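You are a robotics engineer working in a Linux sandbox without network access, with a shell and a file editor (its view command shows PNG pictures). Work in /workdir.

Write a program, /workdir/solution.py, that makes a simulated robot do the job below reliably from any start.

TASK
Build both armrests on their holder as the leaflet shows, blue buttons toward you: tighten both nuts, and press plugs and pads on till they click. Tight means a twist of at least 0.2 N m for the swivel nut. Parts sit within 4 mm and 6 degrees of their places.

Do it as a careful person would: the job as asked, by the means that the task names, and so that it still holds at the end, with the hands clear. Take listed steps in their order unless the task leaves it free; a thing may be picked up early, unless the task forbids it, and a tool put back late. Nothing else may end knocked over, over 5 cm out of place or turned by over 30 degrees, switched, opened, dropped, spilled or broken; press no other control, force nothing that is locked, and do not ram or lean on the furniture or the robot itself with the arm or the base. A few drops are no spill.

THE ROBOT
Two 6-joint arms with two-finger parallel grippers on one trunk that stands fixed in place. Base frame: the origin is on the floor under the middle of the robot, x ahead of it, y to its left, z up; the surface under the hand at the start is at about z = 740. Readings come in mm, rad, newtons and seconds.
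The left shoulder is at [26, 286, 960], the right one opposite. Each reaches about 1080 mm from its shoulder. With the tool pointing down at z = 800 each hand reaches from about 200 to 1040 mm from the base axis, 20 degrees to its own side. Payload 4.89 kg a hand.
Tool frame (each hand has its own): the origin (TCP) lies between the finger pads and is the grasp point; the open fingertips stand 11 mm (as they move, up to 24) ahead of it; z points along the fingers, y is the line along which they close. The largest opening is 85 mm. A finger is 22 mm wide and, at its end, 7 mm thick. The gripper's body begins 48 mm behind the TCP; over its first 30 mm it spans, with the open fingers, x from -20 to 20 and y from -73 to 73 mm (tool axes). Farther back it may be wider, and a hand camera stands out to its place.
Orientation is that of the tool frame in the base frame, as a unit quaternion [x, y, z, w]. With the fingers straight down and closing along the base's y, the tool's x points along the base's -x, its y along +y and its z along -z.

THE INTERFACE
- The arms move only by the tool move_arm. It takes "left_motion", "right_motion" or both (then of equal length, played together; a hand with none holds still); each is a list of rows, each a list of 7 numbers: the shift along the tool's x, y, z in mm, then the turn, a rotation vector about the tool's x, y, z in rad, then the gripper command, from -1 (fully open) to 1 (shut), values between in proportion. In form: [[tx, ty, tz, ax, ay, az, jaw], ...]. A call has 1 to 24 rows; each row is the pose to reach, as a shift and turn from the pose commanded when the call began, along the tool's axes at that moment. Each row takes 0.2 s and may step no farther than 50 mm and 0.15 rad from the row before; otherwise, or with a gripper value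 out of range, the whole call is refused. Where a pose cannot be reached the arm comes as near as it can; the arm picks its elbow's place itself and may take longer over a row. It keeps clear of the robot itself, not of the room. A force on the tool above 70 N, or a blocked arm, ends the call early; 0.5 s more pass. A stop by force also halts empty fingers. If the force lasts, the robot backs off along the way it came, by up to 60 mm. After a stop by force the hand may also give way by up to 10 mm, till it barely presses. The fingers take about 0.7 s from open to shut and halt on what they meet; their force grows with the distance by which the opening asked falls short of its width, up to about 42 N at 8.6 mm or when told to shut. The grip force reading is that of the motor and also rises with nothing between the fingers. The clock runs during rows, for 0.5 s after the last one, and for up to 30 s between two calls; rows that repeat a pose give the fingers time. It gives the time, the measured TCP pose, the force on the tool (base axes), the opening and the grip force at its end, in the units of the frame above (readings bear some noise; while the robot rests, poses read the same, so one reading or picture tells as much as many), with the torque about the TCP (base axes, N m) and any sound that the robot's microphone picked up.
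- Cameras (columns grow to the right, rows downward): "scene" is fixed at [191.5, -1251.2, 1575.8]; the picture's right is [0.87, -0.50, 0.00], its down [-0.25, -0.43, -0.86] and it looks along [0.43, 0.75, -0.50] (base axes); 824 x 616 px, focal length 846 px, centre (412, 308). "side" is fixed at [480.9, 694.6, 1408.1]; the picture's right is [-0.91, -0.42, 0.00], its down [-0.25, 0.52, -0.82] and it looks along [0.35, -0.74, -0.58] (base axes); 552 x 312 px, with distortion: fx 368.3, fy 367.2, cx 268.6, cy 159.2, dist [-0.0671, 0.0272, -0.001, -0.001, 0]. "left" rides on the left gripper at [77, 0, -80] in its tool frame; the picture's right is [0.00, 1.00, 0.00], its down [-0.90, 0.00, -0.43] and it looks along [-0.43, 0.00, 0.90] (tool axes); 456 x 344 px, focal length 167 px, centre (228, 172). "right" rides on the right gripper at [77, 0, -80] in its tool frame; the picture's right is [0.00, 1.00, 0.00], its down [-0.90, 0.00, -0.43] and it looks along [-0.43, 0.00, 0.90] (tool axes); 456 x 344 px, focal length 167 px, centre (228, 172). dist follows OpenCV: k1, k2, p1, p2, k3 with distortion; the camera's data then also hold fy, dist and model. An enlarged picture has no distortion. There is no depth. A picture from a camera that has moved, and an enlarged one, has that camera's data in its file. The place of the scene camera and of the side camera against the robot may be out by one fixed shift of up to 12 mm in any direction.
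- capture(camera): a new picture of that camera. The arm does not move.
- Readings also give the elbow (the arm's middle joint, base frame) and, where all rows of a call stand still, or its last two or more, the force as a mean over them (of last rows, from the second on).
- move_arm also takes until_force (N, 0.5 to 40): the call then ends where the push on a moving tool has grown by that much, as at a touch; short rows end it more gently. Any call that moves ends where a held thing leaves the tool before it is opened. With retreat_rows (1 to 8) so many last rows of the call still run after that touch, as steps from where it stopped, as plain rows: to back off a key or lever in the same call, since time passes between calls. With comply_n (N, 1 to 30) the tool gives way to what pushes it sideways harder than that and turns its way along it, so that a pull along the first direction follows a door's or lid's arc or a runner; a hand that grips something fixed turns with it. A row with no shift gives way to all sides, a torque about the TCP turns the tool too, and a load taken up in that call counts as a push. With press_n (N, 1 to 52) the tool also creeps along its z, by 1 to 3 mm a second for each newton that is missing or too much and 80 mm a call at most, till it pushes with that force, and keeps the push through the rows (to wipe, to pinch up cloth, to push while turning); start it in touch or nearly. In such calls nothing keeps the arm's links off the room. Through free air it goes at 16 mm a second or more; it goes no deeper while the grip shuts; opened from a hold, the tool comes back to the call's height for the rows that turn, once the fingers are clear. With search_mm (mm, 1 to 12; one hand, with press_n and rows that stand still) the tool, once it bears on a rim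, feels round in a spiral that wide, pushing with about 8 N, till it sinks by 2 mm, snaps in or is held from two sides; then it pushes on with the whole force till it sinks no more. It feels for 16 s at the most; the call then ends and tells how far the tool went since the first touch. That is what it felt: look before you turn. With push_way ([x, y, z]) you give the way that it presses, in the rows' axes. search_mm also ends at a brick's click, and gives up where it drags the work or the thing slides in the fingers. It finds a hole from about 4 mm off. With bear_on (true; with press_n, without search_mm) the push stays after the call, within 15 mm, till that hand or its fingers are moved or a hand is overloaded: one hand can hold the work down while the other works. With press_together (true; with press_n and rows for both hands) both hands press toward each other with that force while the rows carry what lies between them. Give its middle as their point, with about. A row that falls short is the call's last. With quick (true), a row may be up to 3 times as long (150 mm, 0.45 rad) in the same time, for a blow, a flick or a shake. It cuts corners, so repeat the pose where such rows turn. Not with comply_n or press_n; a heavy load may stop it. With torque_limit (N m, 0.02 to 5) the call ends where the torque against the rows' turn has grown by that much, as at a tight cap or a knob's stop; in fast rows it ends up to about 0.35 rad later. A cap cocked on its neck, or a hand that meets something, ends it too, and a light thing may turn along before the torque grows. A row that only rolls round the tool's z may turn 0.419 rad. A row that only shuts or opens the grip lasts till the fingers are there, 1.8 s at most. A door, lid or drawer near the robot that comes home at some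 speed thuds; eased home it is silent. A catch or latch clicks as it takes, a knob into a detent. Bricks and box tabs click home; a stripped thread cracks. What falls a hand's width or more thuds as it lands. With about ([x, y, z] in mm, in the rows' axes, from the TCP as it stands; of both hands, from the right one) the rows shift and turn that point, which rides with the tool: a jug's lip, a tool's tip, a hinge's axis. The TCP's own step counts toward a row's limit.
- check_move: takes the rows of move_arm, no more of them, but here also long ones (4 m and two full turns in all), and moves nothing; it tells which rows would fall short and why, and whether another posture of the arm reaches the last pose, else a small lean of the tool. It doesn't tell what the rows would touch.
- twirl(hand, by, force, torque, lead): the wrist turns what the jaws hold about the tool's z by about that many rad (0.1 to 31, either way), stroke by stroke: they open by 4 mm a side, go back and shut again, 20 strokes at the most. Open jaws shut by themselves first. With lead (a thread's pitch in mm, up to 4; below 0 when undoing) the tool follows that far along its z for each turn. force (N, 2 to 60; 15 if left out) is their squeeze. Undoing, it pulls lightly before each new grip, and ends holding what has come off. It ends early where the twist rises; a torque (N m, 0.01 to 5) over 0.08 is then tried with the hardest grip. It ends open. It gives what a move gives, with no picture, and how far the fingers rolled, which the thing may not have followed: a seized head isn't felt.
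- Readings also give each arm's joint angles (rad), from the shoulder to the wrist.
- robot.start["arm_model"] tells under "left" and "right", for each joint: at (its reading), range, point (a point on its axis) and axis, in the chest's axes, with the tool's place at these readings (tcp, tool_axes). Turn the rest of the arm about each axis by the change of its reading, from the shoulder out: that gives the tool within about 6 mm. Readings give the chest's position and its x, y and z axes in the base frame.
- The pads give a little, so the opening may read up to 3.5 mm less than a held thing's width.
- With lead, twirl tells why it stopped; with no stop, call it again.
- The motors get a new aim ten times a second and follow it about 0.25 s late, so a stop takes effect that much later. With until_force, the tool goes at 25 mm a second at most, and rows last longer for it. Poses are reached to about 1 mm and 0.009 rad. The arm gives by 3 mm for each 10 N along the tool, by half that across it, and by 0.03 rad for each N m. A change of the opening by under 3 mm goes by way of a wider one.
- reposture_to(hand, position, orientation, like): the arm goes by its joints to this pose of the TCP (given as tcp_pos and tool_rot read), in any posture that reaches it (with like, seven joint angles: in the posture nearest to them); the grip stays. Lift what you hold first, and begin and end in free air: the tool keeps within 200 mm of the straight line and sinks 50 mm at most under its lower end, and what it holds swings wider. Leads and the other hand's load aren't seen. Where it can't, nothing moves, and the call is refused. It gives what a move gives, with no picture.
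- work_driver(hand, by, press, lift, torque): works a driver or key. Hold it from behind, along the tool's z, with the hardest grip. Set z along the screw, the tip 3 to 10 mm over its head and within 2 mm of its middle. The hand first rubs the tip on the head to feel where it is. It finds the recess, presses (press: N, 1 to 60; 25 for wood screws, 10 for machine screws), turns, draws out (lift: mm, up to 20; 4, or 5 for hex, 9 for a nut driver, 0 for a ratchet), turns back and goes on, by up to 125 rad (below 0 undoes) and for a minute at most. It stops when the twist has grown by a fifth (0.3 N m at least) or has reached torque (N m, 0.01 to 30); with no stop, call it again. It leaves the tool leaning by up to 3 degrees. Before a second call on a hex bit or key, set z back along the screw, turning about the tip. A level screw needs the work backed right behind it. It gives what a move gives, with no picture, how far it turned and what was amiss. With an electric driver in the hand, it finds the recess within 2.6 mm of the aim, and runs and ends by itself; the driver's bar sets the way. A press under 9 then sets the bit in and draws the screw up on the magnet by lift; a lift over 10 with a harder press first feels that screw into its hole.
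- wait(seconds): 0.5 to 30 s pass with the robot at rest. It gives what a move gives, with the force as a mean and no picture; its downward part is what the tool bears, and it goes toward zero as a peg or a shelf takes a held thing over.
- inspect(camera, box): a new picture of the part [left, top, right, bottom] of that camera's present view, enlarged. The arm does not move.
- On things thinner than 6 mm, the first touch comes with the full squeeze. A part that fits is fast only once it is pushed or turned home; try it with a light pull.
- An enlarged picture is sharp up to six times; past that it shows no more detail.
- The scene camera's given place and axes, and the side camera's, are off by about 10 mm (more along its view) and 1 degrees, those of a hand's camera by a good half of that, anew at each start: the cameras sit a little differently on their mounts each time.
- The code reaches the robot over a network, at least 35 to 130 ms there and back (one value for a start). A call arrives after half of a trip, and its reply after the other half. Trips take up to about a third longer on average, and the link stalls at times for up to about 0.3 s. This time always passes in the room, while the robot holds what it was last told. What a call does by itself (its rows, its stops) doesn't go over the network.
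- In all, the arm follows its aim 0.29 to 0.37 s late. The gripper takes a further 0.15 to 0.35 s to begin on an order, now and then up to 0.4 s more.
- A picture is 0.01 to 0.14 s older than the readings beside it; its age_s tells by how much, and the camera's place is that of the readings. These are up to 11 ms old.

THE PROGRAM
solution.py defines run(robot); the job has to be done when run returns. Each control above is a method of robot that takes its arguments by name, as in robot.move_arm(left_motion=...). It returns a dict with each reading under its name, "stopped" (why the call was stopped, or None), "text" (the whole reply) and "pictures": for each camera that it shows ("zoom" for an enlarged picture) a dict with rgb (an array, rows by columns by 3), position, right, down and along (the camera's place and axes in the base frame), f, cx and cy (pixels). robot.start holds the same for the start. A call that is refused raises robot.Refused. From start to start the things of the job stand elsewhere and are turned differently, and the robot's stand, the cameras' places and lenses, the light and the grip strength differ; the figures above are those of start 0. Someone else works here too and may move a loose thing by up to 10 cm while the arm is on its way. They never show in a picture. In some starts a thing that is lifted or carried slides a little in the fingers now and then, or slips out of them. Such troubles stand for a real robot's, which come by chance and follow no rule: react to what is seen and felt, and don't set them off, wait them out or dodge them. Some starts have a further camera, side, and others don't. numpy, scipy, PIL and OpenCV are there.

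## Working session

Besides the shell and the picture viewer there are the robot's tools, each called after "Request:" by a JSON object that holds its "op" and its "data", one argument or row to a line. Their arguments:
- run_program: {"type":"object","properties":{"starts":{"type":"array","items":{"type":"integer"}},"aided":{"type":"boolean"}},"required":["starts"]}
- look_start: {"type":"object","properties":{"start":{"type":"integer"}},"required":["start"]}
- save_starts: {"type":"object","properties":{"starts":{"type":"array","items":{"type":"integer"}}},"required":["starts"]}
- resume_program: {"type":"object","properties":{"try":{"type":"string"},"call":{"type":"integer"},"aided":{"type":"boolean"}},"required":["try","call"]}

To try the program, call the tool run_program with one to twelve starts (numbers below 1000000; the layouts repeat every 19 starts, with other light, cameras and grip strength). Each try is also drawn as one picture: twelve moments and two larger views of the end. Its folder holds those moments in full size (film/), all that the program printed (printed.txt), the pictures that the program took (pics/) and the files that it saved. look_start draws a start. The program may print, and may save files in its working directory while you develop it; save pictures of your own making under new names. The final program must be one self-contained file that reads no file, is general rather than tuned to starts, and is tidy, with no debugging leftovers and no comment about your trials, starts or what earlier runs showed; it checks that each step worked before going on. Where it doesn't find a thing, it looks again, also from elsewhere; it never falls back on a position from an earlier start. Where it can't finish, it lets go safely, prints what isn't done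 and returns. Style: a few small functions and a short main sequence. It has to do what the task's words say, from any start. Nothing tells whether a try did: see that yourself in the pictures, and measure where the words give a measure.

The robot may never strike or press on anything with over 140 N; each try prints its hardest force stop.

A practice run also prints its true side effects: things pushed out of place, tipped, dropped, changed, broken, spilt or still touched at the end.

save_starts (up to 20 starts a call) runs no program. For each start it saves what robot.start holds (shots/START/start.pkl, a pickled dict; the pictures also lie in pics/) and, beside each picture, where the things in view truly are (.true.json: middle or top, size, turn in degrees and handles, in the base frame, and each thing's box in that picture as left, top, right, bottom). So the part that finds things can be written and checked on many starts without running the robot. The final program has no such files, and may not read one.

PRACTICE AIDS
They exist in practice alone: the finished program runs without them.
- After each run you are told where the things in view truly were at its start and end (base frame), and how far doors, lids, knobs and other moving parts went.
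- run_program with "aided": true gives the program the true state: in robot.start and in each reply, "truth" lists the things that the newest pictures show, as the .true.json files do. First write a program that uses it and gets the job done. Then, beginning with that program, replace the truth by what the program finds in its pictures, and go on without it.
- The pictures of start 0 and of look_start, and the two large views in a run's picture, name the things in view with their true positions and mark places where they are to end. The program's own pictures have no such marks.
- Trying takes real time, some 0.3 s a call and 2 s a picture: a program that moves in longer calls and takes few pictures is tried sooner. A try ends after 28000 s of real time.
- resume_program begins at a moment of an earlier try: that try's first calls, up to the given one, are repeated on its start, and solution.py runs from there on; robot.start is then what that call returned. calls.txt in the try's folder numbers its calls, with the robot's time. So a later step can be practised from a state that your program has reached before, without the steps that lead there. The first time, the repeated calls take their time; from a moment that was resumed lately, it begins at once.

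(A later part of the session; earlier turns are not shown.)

```bash
cd /workdir && ls && cat mk.sh && wc -l src/*.py final.py solution.py && cat src/z_drop.py
```

```text
dev
final.py
mk.sh
pics
runs
shots
solution.py
src
start0
cd /workdir/src; cat [a-h]_*.py > ../final.py; cat ../final.py z_log.py > ../solution.py; python -m pyflakes ../final.py 2>/dev/null; python -c "import ast;ast.parse(open('/workdir/solution.py').read())"; wc -l ../final.py
   128 src/a_geo.py
    70 src/b_parts.py
   150 src/c_view.py
   173 src/d_arm.py
    91 src/e_find.py
   167 src/f_plan.py
   209 src/g_bench.py
   371 src/h_job.py
   106 src/m0.py
    72 src/t4.py
    96 src/t_m2.py
    84 src/t_m3.py
   135 src/t_mech.py
    36 src/t_survey.py
   131 src/v0.py
    35 src/z_drop.py
    73 src/z_log.py
  1359 final.py
  1467 solution.py
  4953 total


def _run(robot):
    CAP[0]=1150
    bench=Bench(robot); find_holder(bench); take_stock(bench)
    rng=np.random.default_rng(int(abs(robot.start['left_tcp_pos'][1])*10+abs(robot.start['right_tcp_pos'][0])*1000))
    for name in rng.choice(list(KINDS),8,replace=False,p=np.array([2,1,3,2,2,.7,3,.7,3,2.6])/20):
        name=str(name); log('==== drop',name); t0=NOW[0]
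        side=int(rng.choice([-1,1])); thing=bench.due(name)[side]
        move=restaging(thing,bench.things(),bench.failures,side)
        if not move: continue
        try:
            with holding(bench,move) as arm:
                h=rng.uniform(70,130); carry(bench,move,raised(move.goal,h+30))
                if name in ('plate','pad'): G=arm.aim@pose(roll=rng.choice([-1,1])*rng.uniform(45,60)); G=raised(G,20)
                else: G=arm.aim@pose(pitch=rng.uniform(20,50),roll=rng.uniform(-35,35)) if lean(arm.aim)<15 else arm.aim
                if gaps(arm.side,G[None],move.width,bench.things())[1:].min()>10: arm.go(G,25,rest=2)
                log('drop at',six(arm.T@inv(move.grasp))); arm.grip(move.width+25); arm.play([arm.aim]*3)
                bench.loose.remove(thing)
        except Setback as e: print('harness',e)
        for attempt in range(5):
            try:
                look_again(bench,max(bench.arms.values(),key=lambda arm:norm(arm.T-parked(arm))).T[:3,3])
                if bench.missing(): break
                for _ in range(5):
                    fallen=[t for t in bench.loose if not stands(t)]
                    if bench.missing(): raise Setback('missing')
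                    if not fallen: break
                    set_aside(bench,fallen[:1],bench.nearest_arm(fallen[0].middle).side)
                break
            except Setback as e: log('!!',e)
        bad=[t for t in bench.loose if not stands(t)]
        print(name,'OK' if not bad and not bench.missing() else f'FAIL {bench.missing()}',round(NOW[0]-t0))
        if bench.missing(): return
        for t in bad: bench.loose.remove(t); bench.fixed[len(bench.fixed)]=t
```

```bash
cd /workdir && cat src/a_geo.py src/b_parts.py
```

```text
"""Builds two armrests on their holder. Lengths are in mm, angles in degrees, poses are 4 x 4 matrices."""
import re
from collections import Counter
from contextlib import contextmanager, suppress
from dataclasses import dataclass
from functools import lru_cache
from itertools import product

import cv2
import numpy as np
from numpy.linalg import inv, norm
from scipy.ndimage import maximum_filter
from scipy.spatial.transform import Rotation

TABLE = 739.7


class Setback(Exception):
    """A step went otherwise than planned: the robot has to look again before it goes on."""


# ---------------------------------------------------------------- geometry

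def pose(x=0.0, y=0.0, z=0.0, yaw=0.0, pitch=0.0, roll=0.0):
    angles = np.radians([yaw, pitch, roll])
    (a, b, c), (u, v, w) = np.cos(angles), np.sin(angles)
    return np.array([[a * b, a * v * w - u * c, a * v * c + u * w, x],
                     [u * b, u * v * w + a * c, u * v * c - a * w, y],
                     [-v, b * w, b * c, z], [0, 0, 0, 1]])


def apply(T, points):
    return np.asarray(points) @ T[:3, :3].T + T[:3, 3]


def raised(T, height):
    return pose(z=height) @ T


def unit(v):
    return v / (norm(v, axis=-1, keepdims=True) + 1e-9)


def twist(T):
    """Shift and rotation vector of a pose."""
    return np.r_[T[:3, 3], Rotation.from_matrix(T[:3, :3]).as_rotvec()]


def placed(position, rotation):
    T = np.eye(4)
    T[:3, 3], T[:3, :3] = position, rotation.as_matrix()
    return T


def between(A, B, share):
    step = share * twist(inv(A) @ B)
    return A @ placed(step[:3], Rotation.from_rotvec(step[3:]))


def ring(z, length, width=None, radius=None, x=0.0, y=0.0):
    """The 28 corners of a level rounded rectangle or circle."""
    width = width or length
    radius = radius or width / 2
    angle = np.radians(np.repeat([0, 90, 180, 270], 7) + np.tile(np.linspace(0.5, 89.5, 7), 4))
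    c, s = np.cos(angle), np.sin(angle)
    return np.c_[x + np.sign(c) * (length / 2 - radius) + radius * c,
                 y + np.sign(s) * (width / 2 - radius) + radius * s, np.full(28, z)]


def block(bottom, top, length, width=None, radius=None, x=0.0, y=0.0, bevel=0.0):
    width = width or length
    radius = radius or width / 2
    rings = [ring(z, length, width, radius, x, y) for z in (bottom, top - bevel)]
    if bevel:
        rings.append(ring(top, length - 2 * bevel, width - 2 * bevel, max(radius - bevel, 0.3), x, y))
    return rings


class Shape:
    """Convex solids, each a stack of rings, and marks: the rims of holes in the underside and in faces that look up."""

    def __init__(self, solids, marks=(), sharp=True):
        edges, self.solids = [], []
        cap = np.tile([0, 0, 1.0], (1, 28, 1))
        for k, rings in enumerate(solids):
            V = np.array(rings)
            W = np.roll(V, -1, 1)
            side = unit(np.cross(W[:-1] - V[:-1] + W[1:] - V[1:], V[1:] - V[:-1]))
            N = np.concatenate([-cap, side, cap])
            flags = np.zeros((len(V), 28, 2)) + [0, k]
            edges.append(np.dstack([V[:-1], V[1:], side, np.roll(side, 1, 1), flags[1:]]))
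            flags[0, :, 0], flags[-1, :, 0] = True, sharp
            edges.append(np.dstack([V, W, N[:-1], N[1:], flags]))
            D = (N * np.concatenate([V[:1], V[:-1], V[-1:]])).sum(-1)
            self.solids.append((N.reshape(-1, 3)[27:-27], D.ravel()[27:-27], V.reshape(-1, 3)))
        for mark in marks:
            facing = cap[0] * np.sign(mark[0, 2] - 1)
            edges.append(np.c_[mark, np.roll(mark, -1, 0), facing, facing, np.tile([2, -1], (28, 1))])
        self.ledges = {mark[0, 2] for mark in marks if mark[0, 2] > 1}
        E = np.concatenate([e.reshape(-1, 14) for e in edges])
        length = norm(E[:, 3:6] - E[:, :3], axis=1)
        count = np.ceil(length / 1.5).astype(int).clip(1)
        share = np.concatenate([(np.arange(n) + 0.5) / n for n in count])[:, None]
        E = np.repeat(E, count, 0)
        self.points = E[:, :3] * (1 - share) + E[:, 3:6] * share
        self.tangent, self.sides = unit(E[:, 3:6] - E[:, :3]), (E[:, 6:9], E[:, 9:12])
        self.crease, self.owner = E[:, 12], E[:, 13]
        self.weight = np.repeat(length / count, count) * np.maximum(self.crease, 1)
        self.half = np.ptp(self.points, axis=0) / 2
        self.middle = self.points.min(0) + self.half
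        self.radius = norm(self.points - self.middle, axis=1).max()
        self.skin = self.points[np.unique(np.round(self.points / 12), axis=0, return_index=True)[1]]

    def visible(self, eye):
        """Indices of the edge points that are seen from the eye."""
        sight = eye - self.points
        first, second = ((sight * side).sum(1) > 0 for side in self.sides)
        seen = np.flatnonzero((first != second) | (second & (self.crease > 0)))
        for k, (N, D, _) in enumerate(self.solids):
            rate = sight[seen] @ N.T + 1e-9
            t = (D - 0.3 - self.points[seen] @ N.T) / rate
            hidden = np.where(rate < 0, t, 0).max(1).clip(0) < np.where(rate > 0, t, 1).min(1)
            seen = seen[~hidden | (self.owner[seen] == k)]
        return seen

    def distance(self, points):
        return np.min([(points @ N.T - D).max(1) for N, D, _ in self.solids], axis=0)


SHAPES = dict(
    holder=Shape([block(0, 11.2, 100, 254, 6)] + [block(11.2, 26, 8, y=y, bevel=2) for y in (-65, -37, 37, 65)],
                 [ring(12, 8.2, x=x, y=y) for x in (-39, 39) for y in (-116, 116)]),
    leaflet=Shape([[ring(0, 200, 420, 0.1, x=100), ring(257, 0.4, 420, 0.1, x=148.5)]]),
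    column=Shape([block(0, 9, 49.8, 90.8, 7, y=-26.5), block(9, 112, 40.2, 19.7, 3.3, bevel=2.3)],
                 [ring(112, 34.8, 14.6, 0.1), ring(9, 9.1, y=-30), ring(9, 9.1, y=-58)]),
    collar=Shape([block(0, 15.3, 57.5, 33.7, 9.7)], [ring(15.3, 43.2, 21.2, 0.1)]),
    plug=Shape([block(9.7, 21, 44.8, 22.9, 4.1, bevel=2.9), block(0, 9.7, 33.9, 13.8, 1)]),
    sleeve=Shape([block(0, 76, 57, 35.3, 10),
                  [ring(76, 57, 35.3, 10), ring(113.5, 103.4, 45.4, 13.8), ring(122.7, 103.4, 45.4, 13.8)],
                  block(122.7, 162, 8, bevel=1)], [ring(123, 17.6, 17.6, 0.1, x=-36.8)]),
    latch=Shape([block(1.2, 18.8, 15.7, 15.7, 1.3), block(18.8, 27, 7.9, bevel=1.4)]),
    disc=Shape([block(0.4, 7.1, 40)], [ring(7.1, 8.9)]),
    plate=Shape([block(0.3, 9.3, 149.3, 47.4, 14.6)] + [block(9.3, 18.3, 10, x=x, bevel=1.6) for x in (-60, 60)],
                [ring(z, 8.8, x=x) for x in (-37, 0, 37) for z in (0.3, 9.3)]),
    spacer=Shape([block(0, 7.3, 22, bevel=0.6)], [ring(7.3, 10.4)]),
    nut=Shape([block(4.3, 13.7, 25.7, bevel=1.4), block(0, 4.3, 18.4)], [ring(13.7, 8.6), ring(13.7, 12.1), ring(0, 8.6)]),
    pad=Shape([[ring(z, 215 - 2 * inset, 57 - 2 * inset, 25 - inset) for z, inset in ((1, 0), (23.5, 0), (28, 3.5), (31.5, 11))]],
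              sharp=False),
)


@dataclass
class Kind:
    """What is known of a kind of part besides its shape."""
    turns: int      # how many turns about its upright axis leave it looking the same
    tint: tuple     # lightness, redness and yellowness against the table
    base: str       # the part that it is lined up with
    height: float   # of its underside over the table, once in place
    entry: float    # how far it sinks from the first touch
    pinches: tuple  # x and z of the point pinched, turn of the closing line, width, depth of the fingertips
    falls: tuple    # pitch and roll of the ways in which it may lie besides upright
    drop: float = 0.0   # how far over its place the fingers have to let it go
    ahead: float = 0.0  # its place along x, from the armrest's axis


ROUND = 24
SIDES = ((0, 90), (0, -90), (90, 0), (-90, 0))
KINDS = dict(
    column=Kind(1, (-0.65, 0, 0), "holder", 12, 14,
                ((0, 90, 0, 20, 16), (0, 90, 90, 40, 16), (0, 52, 0, 20, 12), (0, 52, 90, 40, 10)),
                ((93, 0), (-93, 0), (0, -95), (0, 121))),
    collar=Kind(2, (-0.4, 0, 0), "column", 22, 102, ((0, 8, 0, 34, 5), (0, 8, 90, 58, 5)), SIDES[::2], drop=34),
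    plug=Kind(2, (0.3, 0, 0), "column", 114, 10, ((0, 15, 0, 23, 4.5), (0, 15, 90, 45, 4.5), (0, 12, 90, 45, 2.5)),
              (*SIDES[::2], (0, 65), (61, 0), (0, 180))),
    sleeve=Kind(1, (-0.6, 0, 0), "plug", 38, 97,
                ((0, 116, 0, 46, 18), (0, 55, 0, 35.5, 10), (0, 48, 90, 57.5, 10), (0, 144, 0, 8, 10), (0, 144, 90, 8, 10)),
                ((0, 92.6), (0, -92.6), (101.6, 0), (-101.6, 0))),
    latch=Kind(4, (-0.4, 0.43, 0.42), "sleeve", 149.5, 12.5, ((0, 14, 0, 16, 3.5), (0, 14, 90, 16, 3.5)), SIDES[:1],
               drop=3.5, ahead=-37),
    disc=Kind(ROUND, (0.25, 0, 0), "sleeve", 162, 38, ((0, 6, 0, 40, 4.5),), SIDES[:1]),
    plate=Kind(2, (-0.2, 0, -0.04), "sleeve", 170, 30,
               (*((x, 7, 0, 48, 5.5) for x in (0, -30, 30)), *((x, 14.5, 90, 10, 4) for x in (-60, 60))),
               ((0, 180), (0, 157), (0, 90))),
    spacer=Kind(ROUND, (-0.2, 0.17, 0.55), "plate", 180, 20, ((0, 6, 0, 22, 4.5),), SIDES[:1]),
    nut=Kind(ROUND, (-0.45, 0.62, 0.09), "plate", 194.5, 5.5, ((0, 10, 0, 25.5, 5.5), (0, 7, 0, 25.5, 3)), ((0, 50), (0, 90), (0, 180))),
    pad=Kind(2, (-0.75, 0, 0), "plate", 180, 9.5,
             tuple((x, z, 0, 58, depth) for x in (0, -40, 40) for z, depth in ((14, 10), (21, 7))), ((0, 180), (0, 90))),
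)


@dataclass(eq=False)
class Thing:
    name: str
    T: np.ndarray

    @property
    def middle(self):
        return apply(self.T, SHAPES[self.name].middle)
```

```bash
cd /workdir && cat src/c_view.py src/d_arm.py src/e_find.py
```

```text
# ---------------------------------------------------------------- seeing

def edge_field(rgb):
    """Edge strength, with the edge's direction doubled, as two channels."""
    rgb = rgb.astype(np.float32)
    grey = rgb.mean(2, keepdims=True)
    smooth = cv2.GaussianBlur(grey + 2 * (rgb - grey), (0, 0), 0.8)
    Z = ((cv2.Scharr(smooth, -1, 1, 0) + 1j * cv2.Scharr(smooth, -1, 0, 1)) ** 2).mean(-1) / 1024
    Z /= (cv2.GaussianBlur(grey, (0, 0), 8) + 30) ** 2
    Z /= (np.abs(Z) + 0.02 ** 2) ** 0.8
    Z = np.dstack([Z.real, Z.imag]).astype(np.float32)
    return 2.5 * (Z - cv2.GaussianBlur(Z, (0, 0), 3))


def doubled(normal):
    return np.c_[normal[:, 0] ** 2 - normal[:, 1] ** 2, 2 * normal[:, 0] * normal[:, 1]]


class View:
    """A picture and its camera's pose, corrected by the camera's mount."""

    def __init__(self, picture, mount):
        axes = np.array([picture["right"], picture["down"], picture["along"]]).T
        self.given = placed(picture["position"], Rotation.from_matrix(axes))
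        self.T = self.given @ mount
        self.focal, self.centre = picture["f"], np.array([picture["cx"], picture["cy"]]) - 0.5
        self.rgb = np.asarray(picture["rgb"])
        self.field, self.unknown = edge_field(self.rgb), np.ones(self.rgb.shape[:2], np.uint8)

    def project(self, points, T=np.eye(4)):
        q = apply(inv(self.T) @ T, points)
        return self.centre + self.focal * q[..., :2] / np.maximum(q[..., 2:], 1)

    def holds(self, pixels):
        return ((pixels > 3) & (pixels < np.array(self.rgb.shape[1::-1]) - 4)).all(-1)

    def shows(self, name, T):
        return self.holds(self.project(SHAPES[name].skin, T)).mean() > 0.3

    def explain(self, thing):
        """Wipes out the edges of a known thing; of the leaflet, its drawings too."""
        shape = SHAPES[thing.name]
        pixels = self.project(shape.points[shape.visible((inv(thing.T) @ self.T)[:3, 3])], thing.T).round().astype(np.int32)
        if thing.name == "leaflet":
            cv2.fillConvexPoly(self.unknown, cv2.convexHull(pixels), 0)
        for pixel in pixels[self.holds(pixels)].tolist():
            cv2.circle(self.unknown, pixel, 2, 0, -1)
        self.field *= self.unknown[..., None]

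    def match(self, shape, T, reach):
        """For the shape's visible edge points: the nearest picture edge, its normal, a weight and its strength."""
        seen = shape.visible((inv(T) @ self.T)[:3, 3])
        points = shape.points[seen]
        pixels = self.project(points, T)
        along = self.project(points + shape.tangent[seen], T) - pixels
        normal = unit(along) @ [[0, 1], [-1, 0]]
        steps = np.arange(-reach - 1, reach + 1.01, 0.2)
        probes = (pixels + steps[:, None, None] * normal).astype(np.float32)
        edge = (cv2.remap(self.field, probes, None, cv2.INTER_LINEAR) * doubled(normal)).sum(-1)
        peak = (edge[1:-1] > edge[:-2]) & (edge[1:-1] >= edge[2:])
        edge = edge[1:-1] * peak * np.exp(-0.5 * (steps[1:-1, None] / reach) ** 2)
        weight = shape.weight[seen] * norm(along, axis=1) * self.holds(pixels) / 3
        return points, pixels + steps[edge.argmax(0) + 1, None] * normal, normal, weight, edge.max(0).clip(0, 1)


def refine(scene, sigma, reaches):
    """Fits x, of prior spread sigma, so that the (view, shape, pose) of scene(x) lie on the pictures' edges."""
    sigma = np.array(sigma, float)
    x, free = np.zeros(len(sigma)), np.flatnonzero(sigma)
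    for reach in reaches:
        found = [view.match(shape, T, reach) for view, shape, T in scene(x)]

        def misfit(x):
            return np.concatenate([((view.project(points, T) - pixels) * normal).sum(1)
                                   for (view, _, T), (points, pixels, normal, _, _) in zip(scene(x), found)])

        length, strength = (np.concatenate([match[k] for match in found]) for k in (3, 4))
        error = misfit(x)
        slope = np.array([(misfit(x + d) - error) / 0.01 for d in 0.01 * np.eye(len(x))[free]])
        step, prior = np.zeros(len(free)), sigma[free] ** -2
        for _ in range(5):
            weighted = slope * length * strength / (1 + ((error + step @ slope) / (0.4 * reach)) ** 2)
            step = -np.linalg.solve(weighted @ slope.T + np.diag(prior), weighted @ error + prior * x[free])
        x[free] += step
    return x, length @ strength / (length.sum() + 1e-9)


def fit(views, name, T, sigma, reaches=(6, 4, 2.5, 1.5, 1.5)):
    """Refines a thing's pose by shifts and turns in the base's axes; gives it with a score."""
    shape = SHAPES[name]
    pivot = pose(*apply(T, shape.middle))
    local = inv(pivot) @ T
    x, score = refine(lambda x: [(view, shape, pivot @ pose(*x) @ local) for view in views], sigma, reaches)
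    return pivot @ pose(*x) @ local, score


def from_above(views, corner, size, cell, z):
    """The views' edges, laid on a level grid at height z and averaged."""
    total, count = np.zeros((*size, 2), np.float32), np.full(size, 0.3, np.float32)
    grid = np.dstack([corner + cell * np.indices(size)[::-1].transpose(1, 2, 0), np.full(size, z)])
    for view in views:
        pixels = view.project(grid).astype(np.float32)
        inside = view.holds(pixels)
        if inside.any():
            box = tuple(slice(i.min(), i.max() + 1) for i in np.nonzero(inside))
            blur = 0.4 * cell * view.focal / (view.T[2, 3] - z)
            flat = cv2.remap(cv2.GaussianBlur(view.rgb, (0, 0), blur), pixels[box], None, cv2.INTER_LINEAR,
                             borderMode=cv2.BORDER_REPLICATE)
            unknown = cv2.remap(view.unknown, pixels[box], None, cv2.INTER_NEAREST)
            total[box] += edge_field(flat) * (inside[box] * unknown)[..., None]
            count += inside
    return total / count[..., None]


def candidates(views, name, rests, area, number):
    """The poses in the area at which the thing's outline, seen from above, matches best."""
    shape = SHAPES[name]
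    cell = np.clip(shape.radius / 16, 1.5, 5)
    rim = int(shape.radius / cell) + 2
    rows, columns = ((area[1] - area[0])[::-1] / cell).astype(int)
    level = lru_cache(None)(lambda k: from_above(views, area[0] - rim * cell, (rows + 2 * rim, columns + 2 * rim),
                                                 cell, TABLE + 2 * cell * k))
    strength = lru_cache(None)(lambda k, turn: level(k) @ np.float32([np.cos(turn * np.pi / 6), np.sin(turn * np.pi / 6)]))
    best, which = np.zeros((rows, columns), np.float32), np.zeros((rows, columns), int)
    for index, rest in enumerate(rests):
        seen = shape.visible(apply(inv(rest), [0, 0, 3000]))
        along = shape.tangent[seen] @ rest[:2, :3].T
        weight = np.cumsum(shape.weight[seen] * norm(along, axis=1))
        picks = np.searchsorted(weight, (np.arange(80) + 0.5) / 80 * weight[-1])
        total = np.zeros_like(best)
        for (x, y, z), (u, v) in zip(apply(rest, shape.points[seen[picks]]), along[picks]):
            edges = strength(round((z - TABLE) / (2 * cell)), round(np.arctan2(u, -v) * 12 / np.pi) % 12)
            total += edges[rim + round(y / cell):, rim + round(x / cell):][:rows, :columns]
        which[total > best] = index
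        best = np.maximum(best, total)
    peaks = np.argwhere((best == maximum_filter(best, 11)) & (best > 0))
    peaks = sorted(peaks, key=lambda peak: -best[tuple(peak)])[:number]
    return [pose(*(area[0] + cell * peak[::-1])) @ rests[which[tuple(peak)]] for peak in peaks]


def colour(view, name, T):
    """A thing's lightness, redness and yellowness against the table around it."""
    mask = np.zeros(view.rgb.shape[:2], np.uint8)
    cv2.fillConvexPoly(mask, cv2.convexHull(view.project(SHAPES[name].solids[0][2], T).round().astype(np.int32)), 1)
    if not 0 < mask.mean() < 0.9:
        return np.zeros(3)
    inside, around = (np.log(view.rgb[where][::3] + 20.0) @ [[1 / 3, 1, 0], [1 / 3, -1, 1], [1 / 3, 0, -1]]
                      for where in (mask > 0, cv2.dilate(mask, np.ones((141, 141))) > mask))
    return np.median(inside, 0) - np.r_[np.median(around[:, 0]), np.percentile(around[:, 1:], 25, axis=0)]

# ---------------------------------------------------------------- moving

OPEN = 85.0
CAMERA = placed([77, 0, -80], Rotation.from_matrix([[0, -0.9022, -0.4312], [1, 0, 0], [0, -0.4312, 0.9022]]))


def fingertip(opening):
    """How far the fingertips stand ahead of the TCP."""
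    return np.sqrt(57.5 ** 2 - (opening / 2 - 5.5) ** 2) - 33


@lru_cache(None)
def hand_balls(opening):
    """Rows of x, y, z and radius that cover the gripper and its camera, in the tool's frame."""
    y, z = opening / 2, fingertip(opening)
    finger = [(x, y + out, z - back, 2.5) for x in (-11, 0, 11) for out in (0, 7) for back in (2.5, 12, 22)]
    finger += [(0, y + 13, z - 32, 14), (0, y / 2 + 36, z - 56, 20), (0, 52, -72, 23)]
    finger += [(x, out, -56, 8) for x in (-12, 0, 12) for out in (0, 14, 28)]
    body = [(0, 0, -back, 42) for back in (105, 140, 175, 210, 270)]
    body += [(-36, 0, -100, 26), (82, 0, -97, 26), (50, 0, -115, 18)]
    return np.r_[finger, np.multiply(finger, [1, -1, 1, 1]), body]


def posture(side, T):
    """For tool poses: the reach to spare, the arm's bearing, the last joint's angle and points along the links."""
    shoulder = np.array([60, 420 * side, 960])
    wrist = T[..., :3, 3] - 242 * T[..., :3, 2]
    x, y = wrist[..., 0] - shoulder[0], wrist[..., 1] - shoulder[1]
    bearing = np.arctan2(y, x) + np.arcsin(134 * side / np.hypot(x, y).clip(135))
    across = np.stack([-np.sin(bearing), np.cos(bearing), 0 * bearing], -1)
    ahead = unit(np.cross(T[..., :3, 2], across))
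    roll = np.arctan2((T[..., :3, 1] * ahead).sum(-1), -(T[..., :3, 0] * ahead).sum(-1))
    bend = wrist - 100 * ahead
    end = bend + 134 * side * across
    span = norm(end - shoulder, axis=-1)
    rise = np.sqrt((817 ** 2 - span ** 2).clip(0))[..., None] / 2
    elbow = (shoulder + end) / 2 + rise * np.cross(unit(end - shoulder), across)
    links = [wrist, (wrist + bend) / 2, bend, (bend + end) / 2] + [end + (elbow - end) * k / 7 for k in range(8)]
    return 817 - span, np.degrees(bearing), np.degrees(roll), np.stack(links, -2)


def within_reach(side, T):
    """The poses, drawn toward the shoulder as far as the arm needs."""
    T = np.array(T)
    for _ in range(4):
        lack = (2 - posture(side, T)[0]).clip(0)
        T[..., :2, 3] -= lack[..., None] * unit(T[..., :2, 3] - [60, 420 * side])
    return T


def sweep(side, A, B):
    """Closely spaced poses from A to B, turning the way round that the wrist allows."""
    start = Rotation.from_matrix(A[:3, :3])
    turn = Rotation.from_matrix(B[:3, :3]) * start.inv()
    yaw = 2 * np.arctan2(*turn.as_quat()[2:])
    swing = (Rotation.from_rotvec([0, 0, -yaw]) * turn).as_rotvec()
    _, bearing, roll, _ = posture(side, np.array([A, B]))
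    yaw += 2 * np.pi * round((np.diff(bearing - roll)[0] - np.degrees(yaw)) / 360)
    shift = B[:3, 3] - A[:3, 3]
    share = np.linspace(0, 1, 2 + int(max(norm(shift) / 12, np.hypot(yaw, norm(swing)) / 0.04)))[:, None]
    path = np.tile(A, (len(share), 1, 1))
    path[:, :3, 3] += share * shift
    path[:, :3, :3] = (Rotation.from_rotvec(share * [0, 0, yaw]) * Rotation.from_rotvec(share * swing) * start).as_matrix()
    return within_reach(side, path)


def gaps(side, poses, opening, things, load=None):
    """For tool poses: the room left over the table, that of the arm's thick parts alone, and to each thing (up to 25)."""
    local = hand_balls(round(opening))
    if load is not None:
        local = np.r_[local, np.c_[load, np.zeros(len(load))]]
    links = posture(side, poses)[3]
    centres = np.concatenate([local[:, :3] @ poses[:, :3, :3].transpose(0, 2, 1) + poses[:, None, :3, 3], links], 1)
    radii = np.r_[local[:, 3], np.full(links.shape[1], 50)]
    height = centres[..., 2] - radii - TABLE
    room = np.vstack([height.min(1), height[:, radii > 15].min(1), np.full((len(things), len(poses)), 25.0)])
    for row, thing in zip(room[2:], things):
        shape = SHAPES[thing.name]
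        which, ball = np.nonzero(height < apply(thing.T, shape.skin)[:, 2].max() + 30 - TABLE)
        inside = apply(inv(thing.T), centres[which, ball])
        outside = norm((np.abs(inside - shape.middle) - shape.half).clip(0), axis=1)
        near = outside - radii[ball] < 25
        distance = np.maximum(shape.distance(inside[near]), np.where(outside[near] > 0, outside[near], -99))
        np.minimum.at(row, which[near], distance - radii[ball[near]])
    return room


def route(side, A, B, opening, things, load=None):
    """The lowest clear way from A to B, as three legs: up, across and down; or None."""
    @lru_cache(None)
    def climb(at_end, rise):
        low = B if at_end else A
        leg = sweep(side, low, within_reach(side, raised(low, rise)))
        room = gaps(side, leg, opening, things, load)
        return leg if (room >= np.minimum(room[:, :1], 4) - 0.5).all() else None

    rises, tight = (0, 25, 55, 100, 160, 240, 330), None
    for first, last in sorted(product(rises, rises), key=lambda pair: sum(pair) + max(pair)):
        up, down = climb(False, first), climb(True, last)
        if up is not None and down is not None:
            across = sweep(side, up[-1], down[-1])
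            room, gained = gaps(side, across, opening, things, load), 3 * np.arange(len(across))
            if room.min() > 22:
                return [up, across, down[::-1]]
            if not tight and (room > np.minimum(room[:, :1] + gained, room[:, -1:] + gained[::-1]).clip(None, 9) - 0.5).all():
                tight = [up, across, down[::-1]]
                if len(across) < 5:
                    break
    return tight


class Arm:
    def __init__(self, robot, name, side):
        self.robot, self.name, self.side = robot, name, side
        self.opening, self.mount, self.heard = OPEN, np.eye(4), ""
        self.read(robot.start)
        self.aim = self.T

    def read(self, reply):
        self.T = placed(reply[self.name + "_tcp_pos"], Rotation.from_quat(reply[self.name + "_tool_rot"]))
        self.width, self.force = reply[self.name + "_grip_width"], np.array(reply[self.name + "_ft_force"])
        self.heard += "".join(line for line in reply["text"].splitlines() if line.startswith("heard"))
        return reply

    def play(self, poses, **options):
        """Runs the poses as rows, and tells whether they ran without a stop."""
        for k in range(0, len(poses), 20):
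            batch = poses[k:k + 20]
            rows = [[*twist(inv(self.aim) @ T).tolist(), float(1 - 2 * self.opening / OPEN)] for T in batch]
            if self.read(self.robot.move_arm(**{self.name + "_motion": rows}, **options))["stopped"]:
                self.aim = self.T
                return False
            self.aim = batch[-1]
        self.aim = between(self.aim, self.T, 1 if {"press_n", "comply_n"} & set(options) else 0.35)
        return True

    def follow(self, legs, step=45, rest=0, **options):
        """Runs along closely spaced poses in rows of up to step mm, pausing between the legs."""
        poses, last = [], self.aim
        for leg in (leg for leg in legs if len(legs) == 1 or not np.allclose(leg[0], leg[-1], atol=0.01)):
            poses += poses[-1:]
            for T, following in zip(leg, [*leg[1:], None]):
                jump = None if following is None else twist(inv(last) @ following)
                if jump is None or norm(jump[:3]) > step or norm(jump[3:]) > 0.13:
                    count = int(np.ceil(norm(T[:3, 3] - last[:3, 3]) / step))
                    poses += [between(last, T, k / count) for k in range(1, count)] + [T]
                    last = T
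        return self.play(poses + [last] * (rest or not poses), **options)

    def go(self, goal, step=45, rest=0, **options):
        return self.follow([sweep(self.side, self.aim, goal)], step, rest, **options)

    def grip(self, opening):
        self.opening = min(opening, OPEN)
        return self.play([self.aim])

    def view(self, point, radius):
        """A picture of the hand's camera, enlarged to show that far round the point."""
        q = apply(inv(self.T @ CAMERA), point)
        half = np.array([228 / 172, 1]) * np.clip(167 * radius * norm(q) / q[2] ** 2, 29, 172)
        centre = np.clip([228, 172] + 167 * q[:2] / q[2], half, [456, 344] - half)
        reply = self.robot.inspect(camera=self.name, box=[*(centre - half).tolist(), *(centre + half).tolist()])
        return View(reply["pictures"]["zoom"], self.mount)


def sight_pose(side, point, distance, turn=0, lean=-10, off=8):
    """A tool pose whose camera sees the point beside the fingers; it leans outward as far as reach needs."""
    bearing = np.degrees(np.arctan2(point[1] - 420 * side, point[0] - 60)) + 8 * side
    T = pose(0, 0, 0, bearing + turn, 180 - lean - off) @ pose(z=-distance) @ pose(pitch=off) @ inv(pose(*CAMERA[:3, 3]))
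    options = [pose(*point, bearing, -more) @ pose(yaw=-bearing) @ T for more in range(0, 62, 2)]
    return next((T for T in options if posture(side, T)[0] > 10), within_reach(side, options[-1]))



# ---------------------------------------------------------------- finding things

WORKTOP = np.array([[-410, -650], [400, 650]])  # round the holder
UPRIGHT = ((0, 0),)


def rests(name, tilts, step=6, floor=0.0):
    """The thing lying that high over the table with its middle over the origin, at each of the tilts and all turns."""
    shape, poses = SHAPES[name], []
    for tilt in tilts:
        T = pose(0, 0, 0, 0, *tilt)
        T[:3, 3] = [*-apply(T, shape.middle)[:2], TABLE + floor - any(tilt) * apply(T, shape.points)[:, 2].min()]
        turns = KINDS[name].turns if name in KINDS and not any(tilt) else 1
        poses += [pose(yaw=yaw) @ T for yaw in np.arange(0, 360 / turns, step)]
    return poses


def is_upright(T):
    return T[2, 2] > 0.9


def stands(thing):
    """Whether a part stands upright on the table itself."""
    return thing.T[2, 2] > 0.995 and thing.T[2, 3] < TABLE + 4


def spread(name, T, shift, rise=0.0, tilt=0.0):
    """How far a fit may move a thing; a round one that stands upright has no turn to find."""
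    return shift, shift, rise, shift * (not (name in KINDS and KINDS[name].turns == ROUND and abs(T[2, 2]) > 0.9)), tilt, tilt


def likeness(view, name, T):
    """How well the picture shows that thing there, by its outline and its colour."""
    _, _, _, length, strength = view.match(SHAPES[name], T, 1.5)
    score = length @ strength / (length.sum() + 1e-9)
    score *= min(1, 1.3 * view.holds(view.project(SHAPES[name].skin, T)).mean())
    if name in KINDS:
        tint = np.array(KINDS[name].tint)
        slack = [0.25 + abs(tint[2]), 0.11, 0.14] + 0.38 * np.abs(tint)
        off = colour(view, name, T) - tint
        off[0] *= off[0] < 0 or tint[0] < 0
        score /= 1 + ((off / slack) ** 6).sum()
    return score


def judge(views, name, T, shift=4.0, reaches=(4, 2.5, 1.5, 1.5)):
    """Fits a thing in the views that show it, and gives its pose and its likeness in the best of them."""
    views = [view for view in views if view.shows(name, T)]
    if not views:
        return T, 0.0
    T, _ = fit(views, name, T, spread(name, T, shift), reaches)
    return T, max(likeness(view, name, T) for view in views)


def twins(name, T):
    """Poses that are easily taken for this one: a tall part turned about, a flat part turned over."""
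    if name in ("sleeve", "column"):
        pivot = pose(*apply(T, SHAPES[name].middle))
        return [pivot @ pose(yaw=180) @ inv(pivot) @ T]
    pivot = pose(*SHAPES[name].solids[0][2].mean(0))
    return [T @ pivot @ pose(roll=180) @ inv(pivot)] * ((0, 180) in KINDS[name].falls)


def overlaps(thing, things):
    return any((SHAPES[other.name].distance(apply(inv(other.T) @ thing.T, SHAPES[thing.name].skin)) < 0).mean() > 0.15
               for other in things)


def clearance(points, things):
    """How far the points stay from the things; below zero if they stick in one."""
    return min(SHAPES[thing.name].distance(apply(inv(thing.T), points)).min() for thing in things)


def in_sight(view, point, things):
    return clearance(point + np.linspace(15, 260, 50)[:, None] * unit(view.T[:3, 3] - point), things) > 0


def search(views, name, tilts, area, floor=0.0):
    """The likely poses of a part, each with its likeness, the best first."""
    guesses = candidates(views, name, rests(name, tilts, 6 if len(tilts) == 1 else 10, floor), area, 8)
    guesses += [twin for T in guesses[:3] for twin in twins(name, T) if abs(twin[2, 2] - T[2, 2]) < 0.1]
    return sorted((judge(views, name, T) for T in guesses), key=lambda guess: -guess[1])


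def find_leaflet(views, holder):
    turned = [pose(z=TABLE, yaw=yaw) @ pose(x=-100) for yaw in range(-24, 25, 2)]
    guesses = candidates(views, "leaflet", turned, holder.middle[:2] + [[180, -250], [480, 250]], 12)
    return max((fit([view for view in views if view.holds(view.project(SHAPES["leaflet"].skin, T)).any()],
                    "leaflet", T, (10, 10, 0, 3), (9, 6, 4, 2, 1.5)) for T in guesses), key=lambda guess: guess[1])
```

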